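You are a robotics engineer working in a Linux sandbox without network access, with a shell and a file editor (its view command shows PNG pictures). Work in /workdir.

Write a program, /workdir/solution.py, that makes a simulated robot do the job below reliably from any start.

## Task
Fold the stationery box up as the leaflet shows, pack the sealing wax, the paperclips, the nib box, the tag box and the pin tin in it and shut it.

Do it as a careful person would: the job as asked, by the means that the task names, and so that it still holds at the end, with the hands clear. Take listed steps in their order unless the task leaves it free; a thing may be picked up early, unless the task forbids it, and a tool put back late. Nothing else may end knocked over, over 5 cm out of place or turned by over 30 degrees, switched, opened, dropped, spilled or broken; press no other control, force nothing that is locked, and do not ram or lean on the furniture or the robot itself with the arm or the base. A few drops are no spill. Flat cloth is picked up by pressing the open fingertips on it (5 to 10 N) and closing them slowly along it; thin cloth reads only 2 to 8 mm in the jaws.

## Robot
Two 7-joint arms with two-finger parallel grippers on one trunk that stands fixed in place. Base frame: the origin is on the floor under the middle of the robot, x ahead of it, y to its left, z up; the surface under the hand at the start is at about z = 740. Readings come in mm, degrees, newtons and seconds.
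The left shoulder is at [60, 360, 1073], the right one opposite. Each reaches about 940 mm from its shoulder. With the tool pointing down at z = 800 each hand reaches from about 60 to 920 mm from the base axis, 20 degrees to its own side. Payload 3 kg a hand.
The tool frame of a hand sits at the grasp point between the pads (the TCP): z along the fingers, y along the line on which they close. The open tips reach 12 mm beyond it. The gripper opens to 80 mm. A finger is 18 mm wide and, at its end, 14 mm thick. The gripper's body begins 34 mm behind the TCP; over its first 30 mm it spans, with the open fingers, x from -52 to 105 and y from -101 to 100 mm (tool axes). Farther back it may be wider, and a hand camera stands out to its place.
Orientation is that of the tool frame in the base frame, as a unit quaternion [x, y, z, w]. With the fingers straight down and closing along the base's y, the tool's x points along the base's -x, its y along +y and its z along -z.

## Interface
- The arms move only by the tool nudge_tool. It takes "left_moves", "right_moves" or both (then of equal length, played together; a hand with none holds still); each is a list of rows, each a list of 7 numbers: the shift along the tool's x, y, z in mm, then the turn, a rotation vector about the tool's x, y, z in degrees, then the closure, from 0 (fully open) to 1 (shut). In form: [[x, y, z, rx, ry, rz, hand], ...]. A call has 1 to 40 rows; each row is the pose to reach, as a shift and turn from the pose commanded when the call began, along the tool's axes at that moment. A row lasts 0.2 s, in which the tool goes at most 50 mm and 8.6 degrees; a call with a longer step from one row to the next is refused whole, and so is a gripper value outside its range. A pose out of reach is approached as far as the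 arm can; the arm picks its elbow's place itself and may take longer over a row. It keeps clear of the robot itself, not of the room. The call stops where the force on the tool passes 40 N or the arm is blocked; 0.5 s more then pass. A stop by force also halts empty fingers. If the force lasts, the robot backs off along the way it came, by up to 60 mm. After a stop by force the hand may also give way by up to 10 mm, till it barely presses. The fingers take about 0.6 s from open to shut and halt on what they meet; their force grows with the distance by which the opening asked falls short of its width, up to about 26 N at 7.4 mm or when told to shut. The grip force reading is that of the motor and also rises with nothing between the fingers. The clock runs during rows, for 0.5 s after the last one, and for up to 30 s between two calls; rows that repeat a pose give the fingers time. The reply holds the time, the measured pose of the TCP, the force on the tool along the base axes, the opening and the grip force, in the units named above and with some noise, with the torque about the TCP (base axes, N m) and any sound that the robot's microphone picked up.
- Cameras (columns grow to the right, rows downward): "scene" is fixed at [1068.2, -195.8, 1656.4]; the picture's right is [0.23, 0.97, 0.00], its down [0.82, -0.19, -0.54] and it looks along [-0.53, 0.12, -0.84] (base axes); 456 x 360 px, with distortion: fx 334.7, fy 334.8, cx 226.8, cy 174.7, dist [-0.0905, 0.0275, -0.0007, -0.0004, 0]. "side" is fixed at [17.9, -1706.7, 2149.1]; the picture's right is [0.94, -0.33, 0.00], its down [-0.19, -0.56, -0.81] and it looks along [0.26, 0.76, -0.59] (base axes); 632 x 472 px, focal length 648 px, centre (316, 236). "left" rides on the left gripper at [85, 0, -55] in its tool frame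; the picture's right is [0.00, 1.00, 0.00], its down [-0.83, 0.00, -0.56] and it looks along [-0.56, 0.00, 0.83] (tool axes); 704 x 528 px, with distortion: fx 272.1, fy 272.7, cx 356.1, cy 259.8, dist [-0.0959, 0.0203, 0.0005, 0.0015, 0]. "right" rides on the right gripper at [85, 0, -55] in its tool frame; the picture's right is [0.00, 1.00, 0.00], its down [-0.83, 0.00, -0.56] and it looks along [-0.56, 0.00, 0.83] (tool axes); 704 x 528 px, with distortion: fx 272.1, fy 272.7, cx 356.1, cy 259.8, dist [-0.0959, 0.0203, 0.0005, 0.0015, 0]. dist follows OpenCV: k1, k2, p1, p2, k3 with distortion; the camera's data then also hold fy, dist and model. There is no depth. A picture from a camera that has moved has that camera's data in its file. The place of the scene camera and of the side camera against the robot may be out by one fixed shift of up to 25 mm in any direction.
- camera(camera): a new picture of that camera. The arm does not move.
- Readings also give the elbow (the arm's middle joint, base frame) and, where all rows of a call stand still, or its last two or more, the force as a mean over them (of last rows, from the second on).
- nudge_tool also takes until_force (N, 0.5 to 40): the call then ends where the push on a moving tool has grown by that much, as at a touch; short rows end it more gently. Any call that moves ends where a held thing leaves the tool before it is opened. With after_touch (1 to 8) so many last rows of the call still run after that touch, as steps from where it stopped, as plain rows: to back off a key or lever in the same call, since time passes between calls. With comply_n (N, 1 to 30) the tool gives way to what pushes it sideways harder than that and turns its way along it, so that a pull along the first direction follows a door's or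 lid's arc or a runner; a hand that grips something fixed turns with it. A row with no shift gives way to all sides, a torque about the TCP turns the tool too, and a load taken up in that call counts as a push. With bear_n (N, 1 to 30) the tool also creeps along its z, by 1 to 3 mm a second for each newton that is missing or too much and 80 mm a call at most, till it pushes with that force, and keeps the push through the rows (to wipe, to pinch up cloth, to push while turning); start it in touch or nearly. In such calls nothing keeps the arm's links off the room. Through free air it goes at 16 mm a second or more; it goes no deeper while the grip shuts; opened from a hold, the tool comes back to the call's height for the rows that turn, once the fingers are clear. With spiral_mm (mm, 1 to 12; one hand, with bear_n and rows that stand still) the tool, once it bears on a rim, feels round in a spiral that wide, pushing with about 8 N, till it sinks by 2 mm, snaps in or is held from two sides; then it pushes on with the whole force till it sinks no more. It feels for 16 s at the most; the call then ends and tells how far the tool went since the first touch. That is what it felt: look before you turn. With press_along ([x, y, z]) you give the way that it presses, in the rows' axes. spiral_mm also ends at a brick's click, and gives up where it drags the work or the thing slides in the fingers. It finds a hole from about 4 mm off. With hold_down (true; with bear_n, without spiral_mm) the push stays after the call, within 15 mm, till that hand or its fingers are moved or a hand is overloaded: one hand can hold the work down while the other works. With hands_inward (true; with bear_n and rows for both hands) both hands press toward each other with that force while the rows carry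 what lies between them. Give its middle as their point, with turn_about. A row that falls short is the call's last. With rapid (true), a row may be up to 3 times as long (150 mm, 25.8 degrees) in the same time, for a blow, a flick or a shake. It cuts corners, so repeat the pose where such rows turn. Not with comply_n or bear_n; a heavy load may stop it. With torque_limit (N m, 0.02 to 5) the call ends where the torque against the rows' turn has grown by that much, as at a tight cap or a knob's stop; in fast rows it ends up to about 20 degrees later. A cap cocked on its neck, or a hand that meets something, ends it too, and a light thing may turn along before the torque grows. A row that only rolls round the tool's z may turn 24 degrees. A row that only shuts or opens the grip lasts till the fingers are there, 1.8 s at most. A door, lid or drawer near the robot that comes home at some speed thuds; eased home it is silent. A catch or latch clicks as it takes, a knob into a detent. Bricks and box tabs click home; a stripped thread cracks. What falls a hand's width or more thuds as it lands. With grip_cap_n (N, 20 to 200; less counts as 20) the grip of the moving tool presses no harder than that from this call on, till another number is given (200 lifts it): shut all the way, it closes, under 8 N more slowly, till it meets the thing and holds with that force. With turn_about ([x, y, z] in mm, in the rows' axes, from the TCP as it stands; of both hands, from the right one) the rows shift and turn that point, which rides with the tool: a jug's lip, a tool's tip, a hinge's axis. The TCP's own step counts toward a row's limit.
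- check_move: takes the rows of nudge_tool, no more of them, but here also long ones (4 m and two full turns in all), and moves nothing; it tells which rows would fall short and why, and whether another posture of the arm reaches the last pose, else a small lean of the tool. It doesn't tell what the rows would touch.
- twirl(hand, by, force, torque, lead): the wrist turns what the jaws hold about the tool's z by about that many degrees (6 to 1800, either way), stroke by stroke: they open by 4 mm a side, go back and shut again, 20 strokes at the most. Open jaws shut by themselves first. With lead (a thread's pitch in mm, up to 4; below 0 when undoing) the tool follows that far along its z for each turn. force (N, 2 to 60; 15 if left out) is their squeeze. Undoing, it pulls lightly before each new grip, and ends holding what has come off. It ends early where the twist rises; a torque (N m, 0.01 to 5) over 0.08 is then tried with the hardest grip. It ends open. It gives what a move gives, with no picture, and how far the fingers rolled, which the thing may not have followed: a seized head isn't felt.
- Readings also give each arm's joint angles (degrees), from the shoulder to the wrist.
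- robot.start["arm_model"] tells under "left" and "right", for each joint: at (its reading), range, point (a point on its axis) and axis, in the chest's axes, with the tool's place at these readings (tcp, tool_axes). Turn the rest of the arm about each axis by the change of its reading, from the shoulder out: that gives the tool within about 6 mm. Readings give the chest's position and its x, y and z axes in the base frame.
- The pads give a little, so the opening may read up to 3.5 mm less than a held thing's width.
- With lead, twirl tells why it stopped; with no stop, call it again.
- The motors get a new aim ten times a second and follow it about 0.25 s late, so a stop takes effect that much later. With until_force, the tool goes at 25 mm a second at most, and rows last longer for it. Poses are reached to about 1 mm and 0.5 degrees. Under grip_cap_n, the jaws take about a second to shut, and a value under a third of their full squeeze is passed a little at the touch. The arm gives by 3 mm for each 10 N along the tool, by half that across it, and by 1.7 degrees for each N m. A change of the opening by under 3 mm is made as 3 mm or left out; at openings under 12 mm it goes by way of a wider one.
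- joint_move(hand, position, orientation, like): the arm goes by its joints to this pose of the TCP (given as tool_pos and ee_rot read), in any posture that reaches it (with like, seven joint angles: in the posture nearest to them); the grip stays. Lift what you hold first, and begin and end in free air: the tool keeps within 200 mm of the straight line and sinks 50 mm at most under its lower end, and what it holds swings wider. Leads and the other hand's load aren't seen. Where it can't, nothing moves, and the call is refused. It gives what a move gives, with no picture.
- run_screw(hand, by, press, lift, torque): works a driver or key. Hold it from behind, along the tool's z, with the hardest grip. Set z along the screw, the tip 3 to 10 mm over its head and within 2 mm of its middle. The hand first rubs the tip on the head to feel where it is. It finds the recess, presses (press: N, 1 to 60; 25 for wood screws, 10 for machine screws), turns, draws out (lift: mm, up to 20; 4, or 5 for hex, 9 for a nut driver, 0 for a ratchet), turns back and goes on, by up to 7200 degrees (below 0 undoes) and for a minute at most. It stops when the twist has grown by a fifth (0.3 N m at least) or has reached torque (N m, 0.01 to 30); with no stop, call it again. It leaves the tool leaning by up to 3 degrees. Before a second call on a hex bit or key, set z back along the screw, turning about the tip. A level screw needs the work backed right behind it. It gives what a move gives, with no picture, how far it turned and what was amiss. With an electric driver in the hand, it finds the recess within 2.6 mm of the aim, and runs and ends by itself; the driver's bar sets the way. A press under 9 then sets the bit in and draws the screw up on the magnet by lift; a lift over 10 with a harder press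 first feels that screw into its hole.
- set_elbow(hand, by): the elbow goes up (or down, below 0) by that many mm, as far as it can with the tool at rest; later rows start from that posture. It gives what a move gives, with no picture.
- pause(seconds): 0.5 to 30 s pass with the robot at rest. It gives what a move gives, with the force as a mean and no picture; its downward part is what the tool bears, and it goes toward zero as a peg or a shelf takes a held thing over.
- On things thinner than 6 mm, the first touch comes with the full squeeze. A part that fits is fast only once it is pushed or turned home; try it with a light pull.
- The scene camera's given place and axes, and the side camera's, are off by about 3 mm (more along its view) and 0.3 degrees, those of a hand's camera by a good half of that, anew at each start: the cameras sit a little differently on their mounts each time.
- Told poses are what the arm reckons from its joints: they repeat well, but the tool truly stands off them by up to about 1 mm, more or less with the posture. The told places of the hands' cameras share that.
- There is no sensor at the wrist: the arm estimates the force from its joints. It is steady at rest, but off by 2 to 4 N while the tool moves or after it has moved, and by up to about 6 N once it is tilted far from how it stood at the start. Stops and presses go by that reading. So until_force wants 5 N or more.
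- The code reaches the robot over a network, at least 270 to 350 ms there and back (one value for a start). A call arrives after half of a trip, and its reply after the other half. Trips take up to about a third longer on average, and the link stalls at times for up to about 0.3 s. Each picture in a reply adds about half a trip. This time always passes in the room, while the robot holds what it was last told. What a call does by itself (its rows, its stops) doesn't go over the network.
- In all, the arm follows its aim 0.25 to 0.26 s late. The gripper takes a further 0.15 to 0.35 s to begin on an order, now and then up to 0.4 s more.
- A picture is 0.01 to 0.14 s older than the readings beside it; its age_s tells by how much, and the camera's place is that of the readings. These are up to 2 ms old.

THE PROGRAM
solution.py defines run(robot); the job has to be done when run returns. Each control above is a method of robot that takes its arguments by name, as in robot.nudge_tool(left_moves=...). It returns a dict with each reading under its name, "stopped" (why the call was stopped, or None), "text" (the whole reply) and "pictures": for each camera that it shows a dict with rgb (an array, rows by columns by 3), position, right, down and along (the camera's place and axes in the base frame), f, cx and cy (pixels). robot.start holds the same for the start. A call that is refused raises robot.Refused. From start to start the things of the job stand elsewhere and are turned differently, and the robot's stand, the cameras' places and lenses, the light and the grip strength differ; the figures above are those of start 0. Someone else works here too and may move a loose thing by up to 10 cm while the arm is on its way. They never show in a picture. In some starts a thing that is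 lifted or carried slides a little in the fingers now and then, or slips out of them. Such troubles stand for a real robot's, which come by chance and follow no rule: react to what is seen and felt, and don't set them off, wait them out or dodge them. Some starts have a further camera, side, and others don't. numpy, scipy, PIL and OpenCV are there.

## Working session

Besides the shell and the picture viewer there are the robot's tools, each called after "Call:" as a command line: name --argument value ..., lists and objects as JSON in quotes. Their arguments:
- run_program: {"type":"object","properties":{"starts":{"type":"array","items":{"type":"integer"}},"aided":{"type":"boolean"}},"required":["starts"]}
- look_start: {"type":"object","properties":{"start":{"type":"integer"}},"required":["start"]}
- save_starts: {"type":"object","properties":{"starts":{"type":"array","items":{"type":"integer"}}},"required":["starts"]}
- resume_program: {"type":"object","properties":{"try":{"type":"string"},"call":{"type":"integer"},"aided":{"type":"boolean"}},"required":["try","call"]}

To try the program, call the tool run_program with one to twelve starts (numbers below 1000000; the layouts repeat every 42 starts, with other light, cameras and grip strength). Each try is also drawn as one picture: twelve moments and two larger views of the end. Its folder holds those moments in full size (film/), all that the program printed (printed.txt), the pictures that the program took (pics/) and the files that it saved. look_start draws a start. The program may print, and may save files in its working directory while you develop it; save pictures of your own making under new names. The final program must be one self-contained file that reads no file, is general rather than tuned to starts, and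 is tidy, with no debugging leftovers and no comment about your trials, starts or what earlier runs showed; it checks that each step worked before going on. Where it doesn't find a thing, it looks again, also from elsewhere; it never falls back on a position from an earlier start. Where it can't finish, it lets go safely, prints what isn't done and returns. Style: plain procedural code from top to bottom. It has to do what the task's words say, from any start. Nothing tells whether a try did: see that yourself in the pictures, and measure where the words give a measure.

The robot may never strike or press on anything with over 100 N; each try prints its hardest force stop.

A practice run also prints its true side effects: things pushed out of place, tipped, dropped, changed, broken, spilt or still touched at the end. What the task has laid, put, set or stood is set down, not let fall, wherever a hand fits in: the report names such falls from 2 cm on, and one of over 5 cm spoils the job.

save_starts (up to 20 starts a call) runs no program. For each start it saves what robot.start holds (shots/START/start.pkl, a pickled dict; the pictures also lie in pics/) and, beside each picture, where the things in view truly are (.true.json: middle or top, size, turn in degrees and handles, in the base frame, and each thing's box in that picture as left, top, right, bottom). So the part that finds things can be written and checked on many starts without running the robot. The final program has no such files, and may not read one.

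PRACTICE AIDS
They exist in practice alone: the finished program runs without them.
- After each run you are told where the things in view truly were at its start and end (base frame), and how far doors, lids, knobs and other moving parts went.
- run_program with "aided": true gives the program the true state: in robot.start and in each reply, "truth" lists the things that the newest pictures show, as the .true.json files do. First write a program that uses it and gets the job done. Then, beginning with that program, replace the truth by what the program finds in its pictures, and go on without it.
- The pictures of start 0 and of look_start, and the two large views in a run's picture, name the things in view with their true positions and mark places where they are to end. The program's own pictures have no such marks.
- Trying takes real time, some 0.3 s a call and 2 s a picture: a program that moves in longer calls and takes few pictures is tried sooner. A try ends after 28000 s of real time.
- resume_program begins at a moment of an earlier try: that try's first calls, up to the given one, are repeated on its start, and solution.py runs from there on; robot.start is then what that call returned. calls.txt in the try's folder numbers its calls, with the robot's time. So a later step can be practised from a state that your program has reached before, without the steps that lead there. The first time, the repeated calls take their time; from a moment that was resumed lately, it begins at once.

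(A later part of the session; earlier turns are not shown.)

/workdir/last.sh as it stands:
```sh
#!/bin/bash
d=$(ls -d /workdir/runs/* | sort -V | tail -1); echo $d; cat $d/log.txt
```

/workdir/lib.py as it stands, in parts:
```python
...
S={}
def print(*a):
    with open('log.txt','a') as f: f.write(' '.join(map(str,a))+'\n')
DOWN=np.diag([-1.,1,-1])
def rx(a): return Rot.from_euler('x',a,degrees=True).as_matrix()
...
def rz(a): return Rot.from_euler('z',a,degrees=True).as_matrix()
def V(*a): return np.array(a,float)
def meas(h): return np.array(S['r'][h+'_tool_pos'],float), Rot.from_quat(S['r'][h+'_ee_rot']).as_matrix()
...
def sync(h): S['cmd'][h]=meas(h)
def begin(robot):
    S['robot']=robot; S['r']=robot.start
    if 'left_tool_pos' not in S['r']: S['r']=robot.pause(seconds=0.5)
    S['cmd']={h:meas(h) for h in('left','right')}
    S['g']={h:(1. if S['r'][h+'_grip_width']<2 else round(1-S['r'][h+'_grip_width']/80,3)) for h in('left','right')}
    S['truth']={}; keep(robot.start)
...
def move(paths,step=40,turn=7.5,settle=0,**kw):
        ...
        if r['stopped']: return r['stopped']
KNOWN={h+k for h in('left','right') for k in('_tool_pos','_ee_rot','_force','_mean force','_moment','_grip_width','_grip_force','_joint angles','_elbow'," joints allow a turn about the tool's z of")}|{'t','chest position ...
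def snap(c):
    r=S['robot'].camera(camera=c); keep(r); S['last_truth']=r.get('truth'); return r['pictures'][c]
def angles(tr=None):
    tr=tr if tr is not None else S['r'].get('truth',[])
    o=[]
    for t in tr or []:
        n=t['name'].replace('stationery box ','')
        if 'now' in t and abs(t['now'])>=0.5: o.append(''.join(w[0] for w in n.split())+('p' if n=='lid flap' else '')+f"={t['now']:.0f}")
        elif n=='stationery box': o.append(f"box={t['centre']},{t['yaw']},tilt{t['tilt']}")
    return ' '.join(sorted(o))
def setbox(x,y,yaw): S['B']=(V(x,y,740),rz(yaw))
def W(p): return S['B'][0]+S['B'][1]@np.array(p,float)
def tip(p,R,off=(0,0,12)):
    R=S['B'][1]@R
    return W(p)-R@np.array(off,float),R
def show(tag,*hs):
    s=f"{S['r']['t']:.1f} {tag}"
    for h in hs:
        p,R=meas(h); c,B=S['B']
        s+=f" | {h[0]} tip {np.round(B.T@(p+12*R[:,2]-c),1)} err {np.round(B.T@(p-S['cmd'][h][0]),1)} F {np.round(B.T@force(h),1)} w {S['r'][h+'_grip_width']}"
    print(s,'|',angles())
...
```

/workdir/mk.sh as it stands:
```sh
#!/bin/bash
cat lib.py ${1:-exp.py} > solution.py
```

```bash
cd /workdir; sed -i "s/'_force','_mean force'/'_force','_still pressing with','_mean force'/" lib.py
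cat >> lib.py <<'E'
def along(h,d): return [float(x) for x in S['cmd'][h][1].T@S['B'][1]@np.array(d,float)]
def where(h,off=(0,0,12)):
    p,R=meas(h); return S['B'][1].T@(p+R@np.array(off,float)-S['B'][0])
E
cat > exp.py <<'E'
def run(robot):
    begin(robot); setbox(555.7,-34.7,-8.3)
    H,Wk='left','right'
    RH=rx(-20)@rz(-90)@DOWN
    RW=rx(15)@DOWN
    Y=-45
    off=(-9,-14,12)
    move({H:[(*tip((45,60,12),RH),0.2)],Wk:[(*tip((-153,Y,120),RW,off),1)]},settle=2); show('above',H,Wk)
    move({H:[S['cmd'][H]]*8},bear_n=25,hold_down=True,press_along=along(H,(0,0,-1))); show('press',H)
    move({Wk:[tip((-153,Y,12),RW,off)]},settle=2); show('W above',H,Wk)
    snap('right')
    move({Wk:[tip((-147,Y,0.5),RW,off)]},settle=2); show('W hover',Wk)
    move({Wk:[S['cmd'][Wk]]*6},bear_n=8,press_along=along(Wk,(1,0,0))); show('W edge',H,Wk)
    for k in range(5):
        p,R=S['cmd'][Wk]
        move({Wk:[(p+V(0,0,6),R)]},step=1,bear_n=8,press_along=along(Wk,(1,0,0))); show('up',H,Wk)
    snap('right')
    for a in (45,60,75,90,105,120,130):
        q=np.radians(a)
        move({Wk:[tip((-96.5-38*np.cos(q)-1.4*np.sin(q),Y,1.4+38*np.sin(q)-1.4*np.cos(q)),RW,off)]},step=8,settle=2); show(f'push {a}',Wk)
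        if a>45: move({Wk:[tip((-145,Y,15),RW,off)]},step=15,settle=2); show('back')
    snap('right')
    S['r']=robot.pause(seconds=20); show('wait')
E
./mk.sh
```

```text
(no output)
```

Call:
run_program --starts '[0]' --aided true

```text
start 0: the program ran to its end; ended at 77 s after 27 calls; force stops 0; side effects: vr box is still touched; picture: runs/010_start0/film.png
truly, at the start (base frame, mm): stationery box middle [556.0, -35.0, 741.0], turned -8.0 degrees; sealing wax middle [571.0, -381.0, 749.0], turned -118.0 degrees; stationery box inside top [556.0, -33.0, 743.0], turned -8.0 degrees; paperclips middle [728.0, -227.0, 750.0], turned -100.0 degrees; nib box middle [554.0, 385.0, 749.0], turned 87.0 degrees; tag box middle [782.0, 302.0, 749.0], turned -51.0 degrees; pin tin middle [695.0, -416.0, 750.0], turned -120.0 degrees; stationery box lid middle [586.0, 169.0, 741.0], turned to 0.0 degrees (shut 90.0, open 0.0); stationery box back wall middle [571.0, 70.0, 741.0], turned to -0.0 degrees (shut 90.0, open 0.0); stationery box left lid wing middle [477.0, 188.0, 741.0], turned to 0.0 degrees (shut 90.0, open 0.0); stationery box left back ear middle [452.0, 87.0, 741.0], turned to 0.0 degrees (shut 90.0, open 0.0); stationery box inner wall middle [532.0, -193.0, 741.0], turned to 0.0 degrees (shut 90.0, open 0.0); stationery box lid flap middle [599.0, 264.0, 741.0], turned to 0.0 degrees (shut 90.0, open 0.0); stationery box wall top middle [536.0, -166.0, 741.0], turned to -0.0 degrees (shut 90.0, open 0.0); stationery box right lid wing middle [695.0, 156.0, 741.0], turned to 0.0 degrees (shut 90.0, open 0.0); stationery box right back ear middle [690.0, 52.0, 741.0], turned to 0.0 degrees (shut 90.0, open 0.0)
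truly, at the end (base frame, mm): stationery box middle [561.0, -36.0, 741.0], turned -8.0 degrees; sealing wax middle [571.0, -381.0, 749.0], turned -118.0 degrees; stationery box inside top [561.0, -34.0, 743.0], turned -8.0 degrees; paperclips middle [728.0, -227.0, 750.0], turned -100.0 degrees; nib box middle [554.0, 385.0, 749.0], turned 87.0 degrees; tag box middle [782.0, 302.0, 749.0], turned -51.0 degrees; pin tin middle [695.0, -416.0, 750.0], turned -120.0 degrees; stationery box left side middle [442.0, -20.0, 747.0], turned to 12.5 degrees (shut 90.0, open 0.0); stationery box back wall middle [575.0, 69.0, 741.0], turned to 0.0 degrees (shut 90.0, open 0.0); stationery box left front ear middle [428.0, -126.0, 747.0], turned to 0.0 degrees (shut 90.0, open 0.0); stationery box right back ear middle [694.0, 53.0, 742.0], turned to 0.4 degrees (shut 90.0, open 0.0); stationery box right side middle [680.0, -52.0, 742.0], turned to 0.0 degrees (shut 90.0, open 0.0); stationery box left back ear middle [456.0, 85.0, 747.0], turned to 0.0 degrees (shut 90.0, open 0.0); stationery box lid middle [588.0, 169.0, 742.0], turned to -0.0 degrees (shut 90.0, open 0.0); stationery box right lid wing middle [698.0, 157.0, 741.0], turned to 0.0 degrees (shut 90.0, open 0.0); stationery box front wall middle [547.0, -140.0, 742.0], turned to -0.0 degrees (shut 90.0, open 0.0)
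truly, parts that move: stationery box lid turns from 90 (shut) to 0 (open) degrees: 0 at the start, 0 to 0 on the way, -0 at the end; stationery box back wall turns from 90 (shut) to 0 (open) degrees: -0 at the start, -0 to 0.1 on the way, 0 at the end; stationery box left lid wing turns from 90 (shut) to 0 (open) degrees: 0 at the start, 0 to 0 on the way, 0 at the end; stationery box left back ear turns from 90 (shut) to 0 (open) degrees: 0 at the start, 0 to 0 on the way, 0 at the end; stationery box inner wall turns from 90 (shut) to 0 (open) degrees: 0 at the start, 0 to 0 on the way, 0 at the end; stationery box lid flap turns from 90 (shut) to 0 (open) degrees: 0 at the start, 0 to 0 on the way, 0 at the end; stationery box wall top turns from 90 (shut) to 0 (open) degrees: -0 at the start, -0 to -0 on the way, -0 at the end; stationery box right lid wing turns from 90 (shut) to 0 (open) degrees: 0 at the start, 0 to 0 on the way, 0 at the end
```

```bash
cd /workdir; ./last.sh
```

```text
/workdir/runs/010_start0
4.0 above | l tip [45.2 60.3 12.1] err [0.2 0.3 0.1] F [-1.8 1.4 1.6] w 64.0 | r tip [-162.0 -31.4 123.7] err [-0.0 0.0 0.1] F [1.7 0.4 -1.0] w 0.0 | box=[556.0, -35.0, 741.0],-8.0,tilt0
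6.5 press | l tip [45.5 60.0 5.6] err [0.0 0.0 0.0] F [-7.8 2.8 24.7] w 64.3 | box=[556.0, -35.0, 741.0],-8.0,tilt0
8.5 W above | l tip [45.9 59.8 5.6] err [0.4 -0.1 0.0] F [-6.2 1.6 23.9] w 64.3 | r tip [-162.2 -31.8 15.3] err [-0.3 -0.3 -0.3] F [1.8 0.7 -1.1] w 0.0 | box=[556.0, -35.0, 741.0],-8.0,tilt0
10.6 W hover | r tip [-156.3 -31.5 4.6] err [-0.3 -0.0 0.5] F [1.4 -0.1 -0.3] w 0.0 | box=[557.0, -35.0, 741.0],-8.0,tilt0
12.7 W edge | l tip [48.1 60.0 5.5] err [2.5 0.1 -0.1] F [-1.2 0.6 23.6] w 64.3 | r tip [-149.1 -31.8 4.4] err [0.0 0.0 0.0] F [-7.0 -2.8 1.6] w 0.0 | box=[559.0, -36.0, 741.0],-8.0,tilt0
14.9 up | l tip [49.1 60.4 5.4] err [3.5 0.4 -0.2] F [0.5 0.9 24.7] w 64.3 | r tip [-147.3 -32.4 8.6] err [0.0 0.0 0.0] F [-6.4 -1.1 -2.1] w 0.0 | box=[560.0, -36.0, 741.0],-8.0,tilt0 ls=5
17.0 up | l tip [49.6 60.4 5.4] err [4.0 0.5 -0.2] F [1.7 0.7 24.4] w 64.3 | r tip [-145.8 -32.6 13.8] err [0.0 0.0 0.0] F [-6.7 -2.3 -1.5] w 0.0 | box=[561.0, -36.0, 741.0],-8.0,tilt0 ls=12
19.1 up | l tip [49.7 60.9 5.5] err [4.1 0.9 -0.1] F [2.4 1.1 24.2] w 64.3 | r tip [-143.4 -32.4 20.0] err [0.0 0.0 0.0] F [-6.4 -2.1 -2.9] w 0.0 | box=[561.0, -36.0, 742.0],-8.0,tilt0 ls=19
21.2 up | l tip [49.9 60.9 5.5] err [4.3 0.9 -0.1] F [2.5 1.1 24.5] w 64.3 | r tip [-140.5 -32.5 26.3] err [0.0 0.0 0.0] F [-5.5 -1.7 -1.7] w 0.0 | box=[561.0, -36.0, 741.0],-8.0,tilt0 ls=26
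23.4 up | l tip [50.1 61.0 5.5] err [4.5 1.1 -0.1] F [2.9 1.1 24.3] w 64.0 | r tip [-136.7 -32.2 32.8] err [0.0 0.0 0.0] F [-3.5 -1.2 -2.1] w 0.0 | box=[562.0, -36.0, 741.0],-7.0,tilt0 ls=35
25.5 push 45 | r tip [-130.4 -31.1 31.9] err [2.9 0.4 1.0] F [2.1 -0.3 -0.8] w 0.0 | box=[562.0, -36.0, 741.0],-7.0,tilt0 ls=12
27.1 push 60 | r tip [-123.0 -31.5 38.1] err [2.7 -0.0 0.9] F [2.0 -0.6 -2.0] w 0.0 | box=[562.0, -36.0, 741.0],-8.0,tilt0 ls=12
29.1 back | box=[562.0, -36.0, 741.0],-8.0,tilt0 ls=12
31.7 push 75 | r tip [-113.6 -30.8 42.8] err [3.1 0.7 1.4] F [1.4 -0.1 -1.1] w 0.0 | box=[561.0, -36.0, 741.0],-8.0,tilt0 ls=12
33.6 back | box=[561.0, -36.0, 741.0],-8.0,tilt0 ls=12
36.2 push 90 | r tip [-104.1 -31.5 44.2] err [2.8 -0.0 1.2] F [1.0 -0.3 -1.0] w 0.0 | box=[561.0, -36.0, 741.0],-8.0,tilt0 ls=12
38.3 back | box=[561.0, -36.0, 741.0],-8.0,tilt0 ls=12
41.2 push 105 | r tip [-93.6 -31.0 43.9] err [3.4 0.5 1.8] F [1.1 0.1 -0.7] w 0.0 | box=[561.0, -36.0, 741.0],-8.0,tilt0 ls=12
43.6 back | box=[561.0, -36.0, 741.0],-8.0,tilt0 ls=12
46.7 push 120 | r tip [-84.8 -30.6 40.1] err [2.9 0.9 1.5] F [3.4 0.3 -0.9] w 0.0 | box=[561.0, -36.0, 741.0],-8.0,tilt0 ls=12
49.1 back | box=[561.0, -36.0, 741.0],-8.0,tilt0 ls=12
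52.5 push 130 | r tip [-79.0 -31.1 36.3] err [3.2 0.4 1.3] F [2.2 -0.6 -1.0] w 0.0 | box=[561.0, -36.0, 741.0],-8.0,tilt0 ls=12
54.9 back | box=[561.0, -36.0, 741.0],-8.0,tilt0 ls=12
76.4 wait | box=[561.0, -36.0, 741.0],-8.0,tilt0 ls=12
```

```bash
cd /workdir
cat > exp.py <<'E'
def run(robot):
    begin(robot); setbox(555.7,-34.7,-8.3)
    H,Wk='left','right'
    RH=rx(-20)@rz(-90)@DOWN
    RW=rx(15)@DOWN
    Y=-45
    off=(-9,-14,12)
    move({H:[(*tip((45,60,12),RH),0.2)],Wk:[(*tip((-153,Y,120),RW,off),1)]},settle=2); show('above',H,Wk)
    move({H:[S['cmd'][H]]*8},bear_n=25,hold_down=True,press_along=along(H,(0,0,-1))); show('press',H)
    move({Wk:[tip((-150,Y,12),RW,off)]},settle=2); show('W above',H,Wk)
    snap('right')
    move({Wk:[tip((-148,Y,0.3),RW,off)]},settle=2); show('W hover',Wk)
    def arc(a0,a1,n):
        q=where(Wk,off); f=lambda a:V(-48.5*np.cos(np.radians(a)),0,48.5*np.sin(np.radians(a)))
        return [tip(q+f(a)-f(a0),RW,off) for a in np.linspace(a0,a1,n+1)[1:]]
    move({Wk:[S['cmd'][Wk]]*6},bear_n=8,press_along=along(Wk,(1,0,0))); show('W edge',H,Wk)
    move({Wk:arc(0,36,9)},bear_n=8,press_along=along(Wk,(1,0,0))); show('up',H,Wk)
    q=where(Wk,off)
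    move({Wk:[tip((-152,Y,q[2]),RW,off),tip((-152,Y,5),RW,off)]},step=15,settle=1); sync(Wk); show('off',H,Wk)
    move({Wk:[tip((-145,Y,1),RW,off)]},step=15,settle=1)
    move({Wk:[S['cmd'][Wk]]*6},bear_n=6,press_along=along(Wk,(1,0,0))); show('W edge',H,Wk)
    move({Wk:arc(10,60,10)},bear_n=6,press_along=along(Wk,(1,0,-0.4))); show('up',H,Wk)
    snap('right')
    x0=-96.5+4
    for a in (75,90,105,112,120,130):
        q=np.radians(a)
        move({Wk:[tip((x0-36*np.cos(q)-1.4*np.sin(q),Y,1.4+36*np.sin(q)-1.4*np.cos(q)),RW,off)]},step=8,settle=2); show(f'push {a}',Wk)
        move({Wk:[tip((-135,Y,28),RW,off)]},step=15,settle=2); sync(Wk); show('back')
    snap('right')
    S['r']=robot.pause(seconds=20); show('wait')
E
./mk.sh
```

```text
(no output)
```

Call:
run_program --starts '[0]' --aided true

```text
start 0: the program ran to its end; ended at 74 s after 26 calls; force stops 0; side effects: vr box is still touched; picture: runs/011_start0/film.png
truly, at the start (base frame, mm): stationery box middle [556.0, -35.0, 741.0], turned -8.0 degrees; sealing wax middle [571.0, -381.0, 749.0], turned -118.0 degrees; stationery box inside top [556.0, -33.0, 743.0], turned -8.0 degrees; paperclips middle [728.0, -227.0, 750.0], turned -100.0 degrees; nib box middle [554.0, 385.0, 749.0], turned 87.0 degrees; tag box middle [782.0, 302.0, 749.0], turned -51.0 degrees; pin tin middle [695.0, -416.0, 750.0], turned -120.0 degrees; stationery box lid middle [586.0, 169.0, 741.0], turned to 0.0 degrees (shut 90.0, open 0.0); stationery box back wall middle [571.0, 70.0, 741.0], turned to -0.0 degrees (shut 90.0, open 0.0); stationery box left lid wing middle [477.0, 188.0, 741.0], turned to 0.0 degrees (shut 90.0, open 0.0); stationery box left back ear middle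 [452.0, 87.0, 741.0], turned to 0.0 degrees (shut 90.0, open 0.0); stationery box inner wall middle [532.0, -193.0, 741.0], turned to 0.0 degrees (shut 90.0, open 0.0); stationery box lid flap middle [599.0, 264.0, 741.0], turned to 0.0 degrees (shut 90.0, open 0.0); stationery box wall top middle [536.0, -166.0, 741.0], turned to -0.0 degrees (shut 90.0, open 0.0); stationery box right lid wing middle [695.0, 156.0, 741.0], turned to 0.0 degrees (shut 90.0, open 0.0); stationery box right back ear middle [690.0, 52.0, 741.0], turned to 0.0 degrees (shut 90.0, open 0.0)
truly, at the end (base frame, mm): stationery box middle [561.0, -36.0, 741.0], turned -7.0 degrees; sealing wax middle [571.0, -381.0, 749.0], turned -118.0 degrees; stationery box inside top [561.0, -34.0, 743.0], turned -7.0 degrees; paperclips middle [728.0, -227.0, 750.0], turned -100.0 degrees; nib box middle [554.0, 385.0, 749.0], turned 87.0 degrees; tag box middle [782.0, 302.0, 749.0], turned -51.0 degrees; pin tin middle [695.0, -416.0, 750.0], turned -120.0 degrees; stationery box left side middle [455.0, -22.0, 763.0], turned to 65.0 degrees (shut 90.0, open 0.0); stationery box back wall middle [575.0, 69.0, 741.0], turned to 0.0 degrees (shut 90.0, open 0.0); stationery box right back ear middle [694.0, 53.0, 742.0], turned to 0.7 degrees (shut 90.0, open 0.0); stationery box left front ear middle [441.0, -129.0, 763.0], turned to 0.0 degrees (shut 90.0, open 0.0); stationery box right side middle [681.0, -52.0, 742.0], turned to 0.0 degrees (shut 90.0, open 0.0); stationery box left back ear middle [469.0, 82.0, 763.0], turned to 0.0 degrees (shut 90.0, open 0.0); stationery box lid middle [588.0, 169.0, 742.0], turned to -0.0 degrees (shut 90.0, open 0.0); stationery box right lid wing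 middle [698.0, 157.0, 741.0], turned to 0.0 degrees (shut 90.0, open 0.0); stationery box front wall middle [547.0, -141.0, 742.0], turned to -0.0 degrees (shut 90.0, open 0.0)
truly, parts that move: stationery box lid turns from 90 (shut) to 0 (open) degrees: 0 at the start, 0 to 0 on the way, -0 at the end; stationery box back wall turns from 90 (shut) to 0 (open) degrees: -0 at the start, -0 to -0 on the way, 0 at the end; stationery box left lid wing turns from 90 (shut) to 0 (open) degrees: 0 at the start, 0 to 0 on the way, 0 at the end; stationery box left back ear turns from 90 (shut) to 0 (open) degrees: 0 at the start, 0 to 0 on the way, 0 at the end; stationery box inner wall turns from 90 (shut) to 0 (open) degrees: 0 at the start, 0 to 0 on the way, 0 at the end; stationery box lid flap turns from 90 (shut) to 0 (open) degrees: 0 at the start, 0 to 0 on the way, 0 at the end; stationery box wall top turns from 90 (shut) to 0 (open) degrees: -0 at the start, -0 to -0 on the way, -0 at the end; stationery box right lid wing turns from 90 (shut) to 0 (open) degrees: 0 at the start, 0 to 0 on the way, 0 at the end
```

```bash
cd /workdir; ./last.sh
```

```text
/workdir/runs/011_start0
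4.0 above | l tip [45.2 60.3 12.1] err [0.2 0.3 0.1] F [-1.8 1.4 1.6] w 64.0 | r tip [-162.0 -31.4 123.7] err [-0.0 0.0 0.1] F [1.7 0.4 -1.0] w 0.0 | box=[556.0, -35.0, 741.0],-8.0,tilt0
6.5 press | l tip [45.5 60.0 5.6] err [0.0 0.0 0.0] F [-7.8 2.8 24.7] w 64.3 | box=[556.0, -35.0, 741.0],-8.0,tilt0
8.5 W above | l tip [45.8 59.9 5.6] err [0.3 -0.1 0.0] F [-5.9 2.0 24.2] w 64.3 | r tip [-159.8 -31.4 15.8] err [-0.8 0.1 0.2] F [1.7 0.4 -1.2] w 0.0 | box=[556.0, -35.0, 741.0],-8.0,tilt0
10.6 W hover | r tip [-157.3 -31.3 3.8] err [-0.4 0.2 -0.1] F [1.4 0.0 -0.5] w 0.0 | box=[557.0, -35.0, 741.0],-8.0,tilt0
12.7 W edge | l tip [48.0 60.2 5.4] err [2.4 0.2 -0.2] F [-1.1 0.4 23.6] w 64.3 | r tip [-149.2 -32.0 4.2] err [0.0 0.0 0.0] F [-7.8 -3.5 4.4] w 0.0 | box=[559.0, -35.0, 741.0],-8.0,tilt0
15.5 up | l tip [49.0 60.5 5.5] err [3.5 0.5 -0.1] F [0.5 -0.4 24.3] w 64.3 | r tip [-139.8 -31.9 30.7] err [0.0 0.0 0.0] F [-4.1 -1.4 -3.0] w 0.0 | box=[560.0, -36.0, 741.0],-8.0,tilt0 ls=31 rbe=1
17.6 off | l tip [49.0 60.5 5.5] err [3.5 0.5 -0.1] F [0.1 -0.5 24.9] w 64.3 | r tip [-157.9 -30.7 10.3] err [0.0 0.0 0.0] F [2.8 -1.1 -1.3] w 0.0 | box=[560.0, -36.0, 741.0],-8.0,tilt0 ls=9 rbe=1
21.1 W edge | l tip [49.2 60.5 5.5] err [3.7 0.5 -0.1] F [1.0 -0.7 24.4] w 64.3 | r tip [-147.1 -31.3 4.1] err [0.0 0.0 0.0] F [-6.4 -0.4 0.3] w 0.0 | box=[561.0, -36.0, 741.0],-8.0,tilt0 ls=11 rbe=1
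24.0 up | l tip [49.8 60.2 5.4] err [4.2 0.2 -0.2] F [2.0 -1.1 24.2] w 64.0 | r tip [-124.6 -31.7 37.4] err [0.0 0.0 0.0] F [-1.8 -0.7 -2.8] w 0.0 | box=[561.0, -36.0, 741.0],-7.0,tilt0 ls=59 rbe=1
26.3 push 75 | r tip [-111.5 -31.5 41.6] err [0.7 -0.1 2.2] F [-4.2 -0.3 3.1] w 0.0 | box=[561.0, -36.0, 741.0],-7.0,tilt0 ls=76 rbe=1
28.2 back | box=[561.0, -36.0, 741.0],-7.0,tilt0 ls=37 rbe=1
30.5 push 90 | r tip [-101.9 -30.4 49.6] err [0.9 1.0 8.6] F [-2.7 -2.1 19.3] w 0.0 | box=[561.0, -36.0, 741.0],-7.0,tilt0 ls=86 rbe=1
32.4 back | box=[561.0, -36.0, 741.0],-7.0,tilt0 ls=43 rbe=1
35.0 push 105 | r tip [-95.0 -31.3 40.0] err [-1.4 0.2 -0.2] F [-2.8 -0.0 -0.8] w 0.0 | box=[561.0, -36.0, 741.0],-7.0,tilt0 ls=98 rbe=1
37.1 back | box=[561.0, -36.0, 741.0],-7.0,tilt0 ls=49 rbe=1
39.9 push 112 | r tip [-90.7 -31.8 39.6] err [-1.4 -0.4 0.7] F [-3.6 1.5 -1.4] w 0.0 | box=[561.0, -36.0, 741.0],-7.0,tilt0 ls=104 rbe=1
42.0 back | box=[561.0, -36.0, 741.0],-7.0,tilt0 ls=54 rbe=1
44.9 push 120 | r tip [-85.6 -31.8 37.7] err [-0.9 -0.3 0.8] F [-0.5 0.1 0.3] w 0.0 | box=[561.0, -36.0, 741.0],-7.0,tilt0 ls=113 rbe=1
47.0 back | box=[561.0, -36.0, 741.0],-7.0,tilt0 ls=59 rbe=1
50.1 push 130 | r tip [-81.9 -30.9 33.0] err [-2.4 0.6 -0.5] F [-4.0 1.8 -0.3] w 0.0 | box=[561.0, -36.0, 741.0],-7.0,tilt0 ls=122 rbe=1
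52.5 back | box=[561.0, -36.0, 741.0],-7.0,tilt0 ls=65 rbe=1
74.0 wait | box=[561.0, -36.0, 741.0],-7.0,tilt0 ls=65 rbe=1
```

```bash
cd /workdir
cat >> lib.py <<'E'
def unit(a): return V(np.cos(np.radians(a)),np.sin(np.radians(a)),0)
UP=V(0,0,1)
def frame(x,y,yaw):
    B=rz(yaw); s=1 if B[1,1]>0 else -1
    S['B']=(V(x,y,740),B@np.diag([s,1,1.])); S['s']=s
    S['L'],S['F']=('left','right') if s>0 else ('right','left')
def tip(p,R,off=(0,0,12)):
    return W(np.array(p,float)-R@np.array(off,float)),S['B'][1]@R@np.diag([1,S['s'],1.])
def where(h,off=(0,0,12)):
    p,R=meas(h); return S['B'][1].T@(p+R@(np.array(off,float)*V(1,S['s'],1))-S['B'][0])
def true_frame():
    tr={t['name'].replace('stationery box ',''):t for t in S['r']['truth']}
    c=np.array(tr['stationery box']['centre'][:2]); y0=tr['stationery box']['yaw']
    P={'back wall':(0,81.5),'front wall':(0,-81.5),'left side':(-96.5,0),'right side':(96.5,0)}
    a=[(0,0)]+[P[n] for n in P if n in tr]; b=[c]+[tr[n]['pivot'][:2] for n in P if n in tr]
    a=np.array(a,float);b=np.array(b,float);a0=a-a.mean(0);b0=b-b.mean(0)
    yaw=np.degrees(np.arctan2((a0[:,0]*b0[:,1]-a0[:,1]*b0[:,0]).sum(),(a0*b0).sum())) if len(a)>2 else y0
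    c=b.mean(0)-rz(yaw)[:2,:2]@a.mean(0)
    frame(c[0],c[1],yaw)
def go(paths,**kw):
    r=move(paths,settle=1,**kw)
    for h in paths: sync(h)
    return r
def rise(h,z):
    p,R=S['cmd'][h]; return (V(p[0],p[1],max(p[2],740+z)),R)
def fly(h,pose,g,z=110):
    return [rise(h,z),(V(*pose[0][:2],max(pose[0][2],740+z)),pose[1],g),(*pose,g)]
def hold(h,n=25):
    move({h:[S['cmd'][h]]*7},bear_n=n,hold_down=True,press_along=along(h,(0,0,-1)))
def lowest(R,u,w=0):
    c=[V(x,y,12) for x in(-9,9) for y in(-14-w/2,14+w/2)]
    return max(c,key=lambda o:(R@o)@(u-UP))
def lift_flat(h,hinge,u,L,R,first=40,last=60):
    off=lowest(R,u); edge=hinge-u*L
    def arc(a0,a1,n):
        q=where(h,off); f=lambda a:L*(-u*np.cos(np.radians(a))+UP*np.sin(np.radians(a)))
        return [tip(q+f(a)-f(a0),R,off) for a in np.linspace(a0,a1,n+1)[1:]]
    go({h:[tip(edge-3*u+0.3*UP,R,off)]},step=10); show('hover',h)
    move({h:[S['cmd'][h]]*6},bear_n=8,press_along=along(h,u)); show('edge',h)
    shift=(where(h,off)-edge)@u
    move({h:arc(0,first,9)},bear_n=8,press_along=along(h,u-0.2*UP)); show('up',h)
    z=where(h,off)[2]; out=edge+(shift-6)*u
    go({h:[tip(out+z*UP,R,off),tip(out+4*UP,R,off),tip(out+5*u+1.5*UP,R,off)]},step=15); show('off',h)
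    move({h:[S['cmd'][h]]*5},bear_n=6,press_along=along(h,u)); show('edge',h)
    move({h:arc(12,last,10)},bear_n=6,press_along=along(h,u-0.4*UP)); show('up',h)
    return shift
def push_over(h,hinge,u,r,R,a0,a1):
    off=lowest(R,u)
    path=[]
    for a in np.linspace(a0,a1,int((a1-a0)/10)+2):
        c,s=np.cos(np.radians(a)),np.sin(np.radians(a))
        path.append(tip(hinge+1.4*UP+r*(-u*c+UP*s)+1.4*(-u*s-UP*c),R,off))
    move({h:path},step=10,settle=2); show(f'over {a1}',h)
    go({h:[tip(hinge-5*u+r*0.8*UP,R,off),tip(hinge-30*u+(r+10)*UP,R,off)]},step=15); show('released')
def fold_ear(h,sx,sy,a1):
    R=DOWN; hinge=V(96.5*sx,78.1*sy,14); path=[]
    for a in np.linspace(-8,a1,16):
        c,s=np.cos(np.radians(a)),np.sin(np.radians(a))
        d=V(-sx*s,sy*c,0); n=V(sx*c,sy*s,0)
        r=np.interp(a,[80,100],[48,30])
        corner=V(sx*np.interp(a,[80,100],[-9,9]),-sy*22,0)
        path.append(tip(hinge+r*d+1.4*n-corner,R))
    go({h:fly(h,path[0],1,75)})
    move({h:path},step=10,settle=2); show(f'ear {sx} {sy}',h)
    go({h:path[-2:7:-2]+[(path[7][0]+60*UP,path[7][1])]},step=20); show('released')
E
cat > exp.py <<'E'
def run(robot):
    begin(robot); true_frame(); L,F=S['L'],S['F']
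    for sx in(-1,1):
        RH=rx(-15)@DOWN; RW=rx(15)@DOWN; u=V(-sx,0,0); hinge=V(96.5*sx,-62,0)
        if sx>0: go({L:[rise(L,100)],F:[rise(F,100)]}); go({L:fly(L,tip((-30,150,120),RH),1)}); go({F:fly(F,tip(hinge-55*u+100*UP,RW),1)})
        go({L:fly(L,tip((-30*sx,65,6),RH,lowest(RH,u)*V(0,1,1)),1),F:fly(F,tip(hinge-55*u+12*UP,RW,lowest(RW,u)),1)})
        hold(L); show('hold',L); snap(F); true_frame()
        lift_flat(F,hinge,u,48.5,RW); true_frame()
        push_over(F,hinge,u,38,RW,75,165); snap(F); print(angles(S['last_truth']))
    go({L:[rise(L,100)],F:[rise(F,100)]}); true_frame()
    RH=rx(-20)@rz(-90)@DOWN
    go({L:fly(L,tip((0,220,9),RH),0.3)}); hold(L,12)
    for sx in(-1,1):
        true_frame(); fold_ear(F,sx,-1,150); snap(F); print(angles(S['last_truth']))
    RH=rx(20)@rz(90)@DOWN
    go({F:fly(F,tip((0,-160,9),RH),0.3),L:[rise(L,100)]}); hold(F,12)
    for sx in(-1,1):
        true_frame(); fold_ear(L,sx,1,150); snap(L); print(angles(S['last_truth']))
    go({L:[rise(L,150)],F:[rise(F,150)]})
    snap('scene'); print(angles(S['last_truth']))
E
./mk.sh
```

```text
(no output)
```

Call:
run_program --starts '[0]' --aided true

```text
start 0: the program ran to its end; ended at 120 s after 50 calls; force stops 0; side effects: none; picture: runs/012_start0/film.png
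truly, at the start (base frame, mm): stationery box middle [556.0, -35.0, 741.0], turned -8.0 degrees; sealing wax middle [571.0, -381.0, 749.0], turned -118.0 degrees; stationery box inside top [556.0, -33.0, 743.0], turned -8.0 degrees; paperclips middle [728.0, -227.0, 750.0], turned -100.0 degrees; nib box middle [554.0, 385.0, 749.0], turned 87.0 degrees; tag box middle [782.0, 302.0, 749.0], turned -51.0 degrees; pin tin middle [695.0, -416.0, 750.0], turned -120.0 degrees; stationery box lid middle [586.0, 169.0, 741.0], turned to 0.0 degrees (shut 90.0, open 0.0); stationery box back wall middle [571.0, 70.0, 741.0], turned to -0.0 degrees (shut 90.0, open 0.0); stationery box left lid wing middle [477.0, 188.0, 741.0], turned to 0.0 degrees (shut 90.0, open 0.0); stationery box left back ear middle [452.0, 87.0, 741.0], turned to 0.0 degrees (shut 90.0, open 0.0); stationery box inner wall middle [532.0, -193.0, 741.0], turned to 0.0 degrees (shut 90.0, open 0.0); stationery box lid flap middle [599.0, 264.0, 741.0], turned to 0.0 degrees (shut 90.0, open 0.0); stationery box wall top middle [536.0, -166.0, 741.0], turned to -0.0 degrees (shut 90.0, open 0.0); stationery box right lid wing middle [695.0, 156.0, 741.0], turned to 0.0 degrees (shut 90.0, open 0.0); stationery box right back ear middle [690.0, 52.0, 741.0], turned to 0.0 degrees (shut 90.0, open 0.0)
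truly, at the end (base frame, mm): stationery box middle [566.0, -32.0, 742.0], turned -5.0 degrees; sealing wax middle [571.0, -381.0, 749.0], turned -118.0 degrees; stationery box inside top [567.0, -31.0, 743.0], turned -5.0 degrees; paperclips middle [728.0, -227.0, 750.0], turned -100.0 degrees; nib box middle [554.0, 385.0, 749.0], turned 87.0 degrees; tag box middle [782.0, 302.0, 749.0], turned -51.0 degrees; pin tin middle [695.0, -416.0, 750.0], turned -120.0 degrees; stationery box right back ear middle [686.0, 61.0, 763.0], turned to -19.5 degrees (shut 90.0, open 0.0); stationery box inner wall middle [552.0, -192.0, 741.0], turned to 0.0 degrees (shut 90.0, open 0.0); stationery box wall top middle [554.0, -165.0, 742.0], turned to -0.0 degrees (shut 90.0, open 0.0); stationery box front wall middle [557.0, -138.0, 742.0], turned to -0.0 degrees (shut 90.0, open 0.0); stationery box back wall middle [576.0, 73.0, 741.0], turned to 0.0 degrees (shut 90.0, open 0.0); stationery box right front ear middle [658.0, -149.0, 765.0], turned to 0.1 degrees (shut 90.0, open 0.0); stationery box right side middle [668.0, -42.0, 765.0], turned to 77.7 degrees (shut 90.0, open 0.0); stationery box right lid wing middle [696.0, 166.0, 742.0], turned to 0.0 degrees (shut 90.0, open 0.0); stationery box lid middle [586.0, 173.0, 741.0], turned to -0.0 degrees (shut 90.0, open 0.0)
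truly, parts that move: stationery box lid turns from 90 (shut) to 0 (open) degrees: 0 at the start, -0.1 to 0.9 on the way, -0 at the end; stationery box back wall turns from 90 (shut) to 0 (open) degrees: -0 at the start, -1.1 to 0.1 on the way, 0 at the end; stationery box left lid wing turns from 90 (shut) to 0 (open) degrees: 0 at the start, 0 to 0 on the way, 0 at the end; stationery box left back ear turns from 90 (shut) to 0 (open) degrees: 0 at the start, -1.1 to 0.1 on the way, -1 at the end; stationery box inner wall turns from 90 (shut) to 0 (open) degrees: 0 at the start, 0 to 0.1 on the way, 0 at the end; stationery box lid flap turns from 90 (shut) to 0 (open) degrees: 0 at the start, 0 to 0 on the way, 0 at the end; stationery box wall top turns from 90 (shut) to 0 (open) degrees: -0 at the start, -0 to -0 on the way, -0 at the end; stationery box right lid wing turns from 90 (shut) to 0 (open) degrees: 0 at the start, 0 to 0 on the way, 0 at the end
```

```bash
cd /workdir; ./last.sh
```

```text
/workdir/runs/012_start0
5.9 hold | l tip [30.7 51.3 3.6] err [0.0 0.0 0.0] F [-7.0 2.3 24.0] w 0.0 | box=[556.0, -35.0, 741.0],-8.0,tilt0
8.1 hover | r tip [-157.6 -48.6 4.1] err [0.0 0.0 0.0] F [1.9 -0.0 -1.6] w 0.0 | box=[556.0, -35.0, 741.0],-8.0,tilt0
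10.2 edge | r tip [-148.4 -49.3 4.2] err [0.0 0.0 0.0] F [-7.3 -2.3 2.6] w 0.0 | box=[560.0, -36.0, 741.0],-8.0,tilt0
12.9 up | r tip [-136.3 -49.2 34.3] err [0.0 0.0 0.0] F [-3.6 -2.6 -2.0] w 0.0 | box=[561.0, -36.0, 741.0],-7.0,tilt0 ls=38
15.0 off | r tip [-146.8 -47.4 5.6] err [0.0 0.0 0.0] F [1.6 0.9 -1.2] w 0.0 | box=[561.0, -36.0, 741.0],-7.0,tilt0 ls=14
16.9 edge | r tip [-145.3 -47.8 5.2] err [0.0 0.0 0.0] F [-6.0 -0.3 0.5] w 0.0 | box=[562.0, -36.0, 741.0],-7.0,tilt0 ls=14
19.8 up | r tip [-120.6 -47.8 36.8] err [0.0 0.0 0.0] F [-3.9 1.5 -1.9] w 0.0 | box=[562.0, -36.0, 741.0],-7.0,tilt0 ls=63
   ! 21.1 ['right hand out of reach, approached as far as the arm can: row 2 (row 2: the arm would meet the other arm; short by 4.0 mm and 0.0 degrees)']
21.1 over 165 | r tip [-120.2 -46.5 40.9] err [-51.0 2.0 24.7] F [-2.8 2.1 -0.4] w 0.0 | box=[563.0, -37.0, 741.0],-7.0,tilt0 ls=73
23.6 released | box=[563.0, -37.0, 741.0],-7.0,tilt0 ls=35
box=[563.0, -37.0, 741.0],-7.0,tilt0 ls=35
36.4 hold | l tip [-29.4 51.0 3.6] err [0.0 0.0 0.0] F [-7.1 3.7 25.7] w 0.0 | box=[560.0, -36.0, 741.0],-7.0,tilt0 ls=35
38.5 hover | r tip [156.2 -48.2 4.6] err [0.0 0.0 0.0] F [3.1 -0.8 0.2] w 0.0 | box=[560.0, -36.0, 741.0],-7.0,tilt0 ls=35
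40.6 edge | r tip [152.9 -49.1 5.8] err [0.0 0.0 0.0] F [7.2 0.3 -1.2] w 0.0 | box=[560.0, -36.0, 741.0],-7.0,tilt0 ls=35 rs=2
43.3 up | r tip [140.1 -48.1 35.8] err [0.0 0.0 0.0] F [2.6 -0.5 -1.2] w 0.0 | box=[560.0, -37.0, 741.0],-7.0,tilt0 ls=35 rs=6
45.4 off | r tip [153.0 -48.4 5.0] err [0.0 0.0 0.0] F [1.5 0.2 -0.7] w 0.0 | box=[560.0, -37.0, 741.0],-7.0,tilt0 ls=35 rs=6
47.3 edge | r tip [152.7 -49.4 5.8] err [0.0 0.0 0.0] F [4.8 0.2 -0.9] w 0.0 | box=[560.0, -37.0, 741.0],-7.0,tilt0 ls=35 rs=6
50.2 up | r tip [136.5 -50.3 39.7] err [0.0 0.0 0.0] F [7.1 -1.7 -1.1] w 0.0 | box=[559.0, -37.0, 741.0],-8.0,tilt0 ls=35 rs=46
54.1 over 165 | r tip [64.8 -46.6 28.7] err [-4.2 1.9 12.5] F [-10.5 -5.1 28.0] w 0.0 | box=[560.0, -37.0, 741.0],-7.0,tilt0 ls=35 rbe=-29 rfe=-29 rs=148
56.7 released | box=[566.0, -37.0, 741.0],-6.0,tilt0 ls=35 rbe=-20 rfe=-20 rs=78
box=[566.0, -37.0, 741.0],-6.0,tilt0 ls=35 rbe=-20 rfe=-20 rs=78
73.2 ear -1 -1 | r tip [-70.6 -75.2 13.9] err [0.6 -0.4 -0.1] F [1.6 -1.3 0.2] w 0.0 | box=[563.0, -36.0, 742.0],-6.0,tilt0 lfe=-2 ls=26
76.0 released | box=[563.0, -36.0, 742.0],-6.0,tilt0 lfe=-2
box=[563.0, -36.0, 742.0],-6.0,tilt0 lfe=-2
84.0 ear 1 -1 | r tip [71.9 -74.6 14.9] err [0.6 0.2 0.9] F [1.1 -0.7 0.3] w 0.0 | box=[566.0, -32.0, 742.0],-5.0,tilt0 fw=1 l=1 rs=78
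86.7 released | box=[566.0, -32.0, 742.0],-5.0,tilt0 bw=-1 fw=1 l=1
box=[566.0, -32.0, 742.0],-5.0,tilt0 bw=-1 fw=1 l=1
103.0 ear -1 1 | l tip [-70.9 74.6 14.2] err [0.4 -0.2 0.2] F [0.4 -0.3 2.0] w 0.0 | box=[567.0, -32.0, 742.0],-5.0,tilt0 lbe=-1 lfe=-1 ls=26
105.8 released | box=[567.0, -32.0, 742.0],-5.0,tilt0 lbe=-1 lfe=-1
box=[567.0, -32.0, 742.0],-5.0,tilt0 lbe=-1 lfe=-1
113.7 ear 1 1 | l tip [71.4 74.8 14.1] err [0.1 -0.0 0.1] F [-0.5 0.3 1.6] w 0.0 | box=[567.0, -32.0, 742.0],-5.0,tilt0 lfe=-1 rbe=-20 rs=78
116.4 released | box=[567.0, -32.0, 742.0],-5.0,tilt0 lfe=-1 rbe=-20
box=[567.0, -32.0, 742.0],-5.0,tilt0 lfe=-1 rbe=-20
box=[566.0, -32.0, 742.0],-5.0,tilt0 rbe=-20 rs=78
```

```bash
cd /workdir
cat >> lib.py <<'E'
def fold_ear(h,sx,sy,a1,lean=22):
    R=DOWN; path=[]
    up=V(sx*np.sin(np.radians(lean)),0,np.cos(np.radians(lean))); inn=V(-sx*up[2],0,sx*up[0])
    hinge=V(96.5*sx,78.1*sy,1.4)
    for a in np.linspace(-15,a1,16):
        c,s=np.cos(np.radians(a)),np.sin(np.radians(a))
        d=inn*s+V(0,sy*c,0); n=-inn*c+V(0,sy*s,0)
        r=np.interp(a,[75,105],[42,28])
        q=hinge+np.interp(a,[75,105],[42,30])*up+r*d+1.4*n
        corner=V(sx*np.interp(a,[75,105],[-9,9]),-sy*19,0)
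        q=q-corner; q[2]=26
        path.append(tip(q,R))
    go({h:fly(h,path[0],1,85)})
    move({h:path},step=10,settle=2); show(f'ear {sx} {sy}',h)
    go({h:path[-2:6:-2]+[(path[6][0]+55*UP,path[6][1])]},step=20); show('released')
def look(c):
    snap(c); print('   seen',angles(S['last_truth']))
E
cat > exp.py <<'E'
def run(robot):
    begin(robot); true_frame(); L,F=S['L'],S['F']
    RL=rx(-15)@rz(-90)@DOWN; RF=rx(15)@rz(90)@DOWN
    go({L:fly(L,tip((0,165,9),RL),0.1),F:fly(F,tip((-165,0,100),RF),1)})
    hold(L); show('hold',L)
    for sx in(-1,1):
        u=V(-sx,0,0); hinge=V(96.5*sx,-10,0)
        go({F:fly(F,tip(hinge-55*u+12*UP,RF,lowest(RF,u)),1)})
        snap(F); true_frame()
        lift_flat(F,hinge,u,48.5,RF); true_frame(); show('holder',L)
        a0=75
        for a in ((110,118,126,134) if sx<0 else (125,)):
            push_over(F,hinge,u,38,RF,a0,a); a0=80
        look(F)
    for sx in(-1,1):
        true_frame(); fold_ear(F,sx,-1,135); look(F)
    go({F:fly(F,tip((0,-160,9),RF),0.1),L:[rise(L,100)]}); hold(F,12)
    for sx in(-1,1):
        true_frame(); fold_ear(L,sx,1,135); look(L)
    go({L:[rise(L,150)],F:[rise(F,150)]})
    look('scene')
E
./mk.sh
```

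```text
(no output)
```

Call:
run_program --starts '[0]' --aided true

```text
start 0: the program ran to its end; ended at 123 s after 50 calls; force stops 0; side effects: none; picture: runs/013_start0/film.png
truly, at the start (base frame, mm): stationery box middle [556.0, -35.0, 741.0], turned -8.0 degrees; sealing wax middle [571.0, -381.0, 749.0], turned -118.0 degrees; stationery box inside top [556.0, -33.0, 743.0], turned -8.0 degrees; paperclips middle [728.0, -227.0, 750.0], turned -100.0 degrees; nib box middle [554.0, 385.0, 749.0], turned 87.0 degrees; tag box middle [782.0, 302.0, 749.0], turned -51.0 degrees; pin tin middle [695.0, -416.0, 750.0], turned -120.0 degrees; stationery box lid middle [586.0, 169.0, 741.0], turned to 0.0 degrees (shut 90.0, open 0.0); stationery box back wall middle [571.0, 70.0, 741.0], turned to -0.0 degrees (shut 90.0, open 0.0); stationery box left lid wing middle [477.0, 188.0, 741.0], turned to 0.0 degrees (shut 90.0, open 0.0); stationery box left back ear middle [452.0, 87.0, 741.0], turned to 0.0 degrees (shut 90.0, open 0.0); stationery box inner wall middle [532.0, -193.0, 741.0], turned to 0.0 degrees (shut 90.0, open 0.0); stationery box lid flap middle [599.0, 264.0, 741.0], turned to 0.0 degrees (shut 90.0, open 0.0); stationery box wall top middle [536.0, -166.0, 741.0], turned to -0.0 degrees (shut 90.0, open 0.0); stationery box right lid wing middle [695.0, 156.0, 741.0], turned to 0.0 degrees (shut 90.0, open 0.0); stationery box right back ear middle [690.0, 52.0, 741.0], turned to 0.0 degrees (shut 90.0, open 0.0)
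truly, at the end (base frame, mm): stationery box middle [547.0, -34.0, 742.0], turned -11.0 degrees; sealing wax middle [571.0, -381.0, 749.0], turned -118.0 degrees; stationery box inside top [547.0, -33.0, 743.0], turned -11.0 degrees; paperclips middle [728.0, -227.0, 750.0], turned -100.0 degrees; nib box middle [554.0, 385.0, 749.0], turned 87.0 degrees; tag box middle [782.0, 302.0, 749.0], turned -51.0 degrees; pin tin middle [695.0, -416.0, 750.0], turned -120.0 degrees; stationery box inner wall middle [516.0, -192.0, 741.0], turned to 0.1 degrees (shut 90.0, open 0.0); stationery box right back ear middle [684.0, 46.0, 749.0], turned to 1.3 degrees (shut 90.0, open 0.0); stationery box wall top middle [522.0, -165.0, 742.0], turned to -0.1 degrees (shut 90.0, open 0.0); stationery box front wall middle [527.0, -138.0, 742.0], turned to 0.0 degrees (shut 90.0, open 0.0); stationery box right lid wing middle [695.0, 150.0, 742.0], turned to 0.1 degrees (shut 90.0, open 0.0); stationery box back wall middle [567.0, 69.0, 742.0], turned to -0.0 degrees (shut 90.0, open 0.0); stationery box right front ear middle [644.0, -163.0, 748.0], turned to -0.2 degrees (shut 90.0, open 0.0); stationery box right side middle [664.0, -57.0, 748.0], turned to 16.2 degrees (shut 90.0, open 0.0); stationery box lid middle [586.0, 168.0, 741.0], turned to 0.0 degrees (shut 90.0, open 0.0)
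truly, parts that move: stationery box lid turns from 90 (shut) to 0 (open) degrees: 0 at the start, 0 to 10 on the way, 0 at the end; stationery box back wall turns from 90 (shut) to 0 (open) degrees: -0 at the start, -0.7 to 1.7 on the way, -0 at the end; stationery box left lid wing turns from 90 (shut) to 0 (open) degrees: 0 at the start, 0 to 0.3 on the way, 0.3 at the end; stationery box left back ear turns from 90 (shut) to 0 (open) degrees: 0 at the start, 0 to 2.3 on the way, 1 at the end; stationery box inner wall turns from 90 (shut) to 0 (open) degrees: 0 at the start, 0 to 0.1 on the way, 0.1 at the end; stationery box lid flap turns from 90 (shut) to 0 (open) degrees: 0 at the start, 0 to 0.1 on the way, 0.1 at the end; stationery box wall top turns from 90 (shut) to 0 (open) degrees: -0 at the start, -0.1 to -0 on the way, -0.1 at the end; stationery box right lid wing turns from 90 (shut) to 0 (open) degrees: 0 at the start, 0 to 0.1 on the way, 0.1 at the end
```

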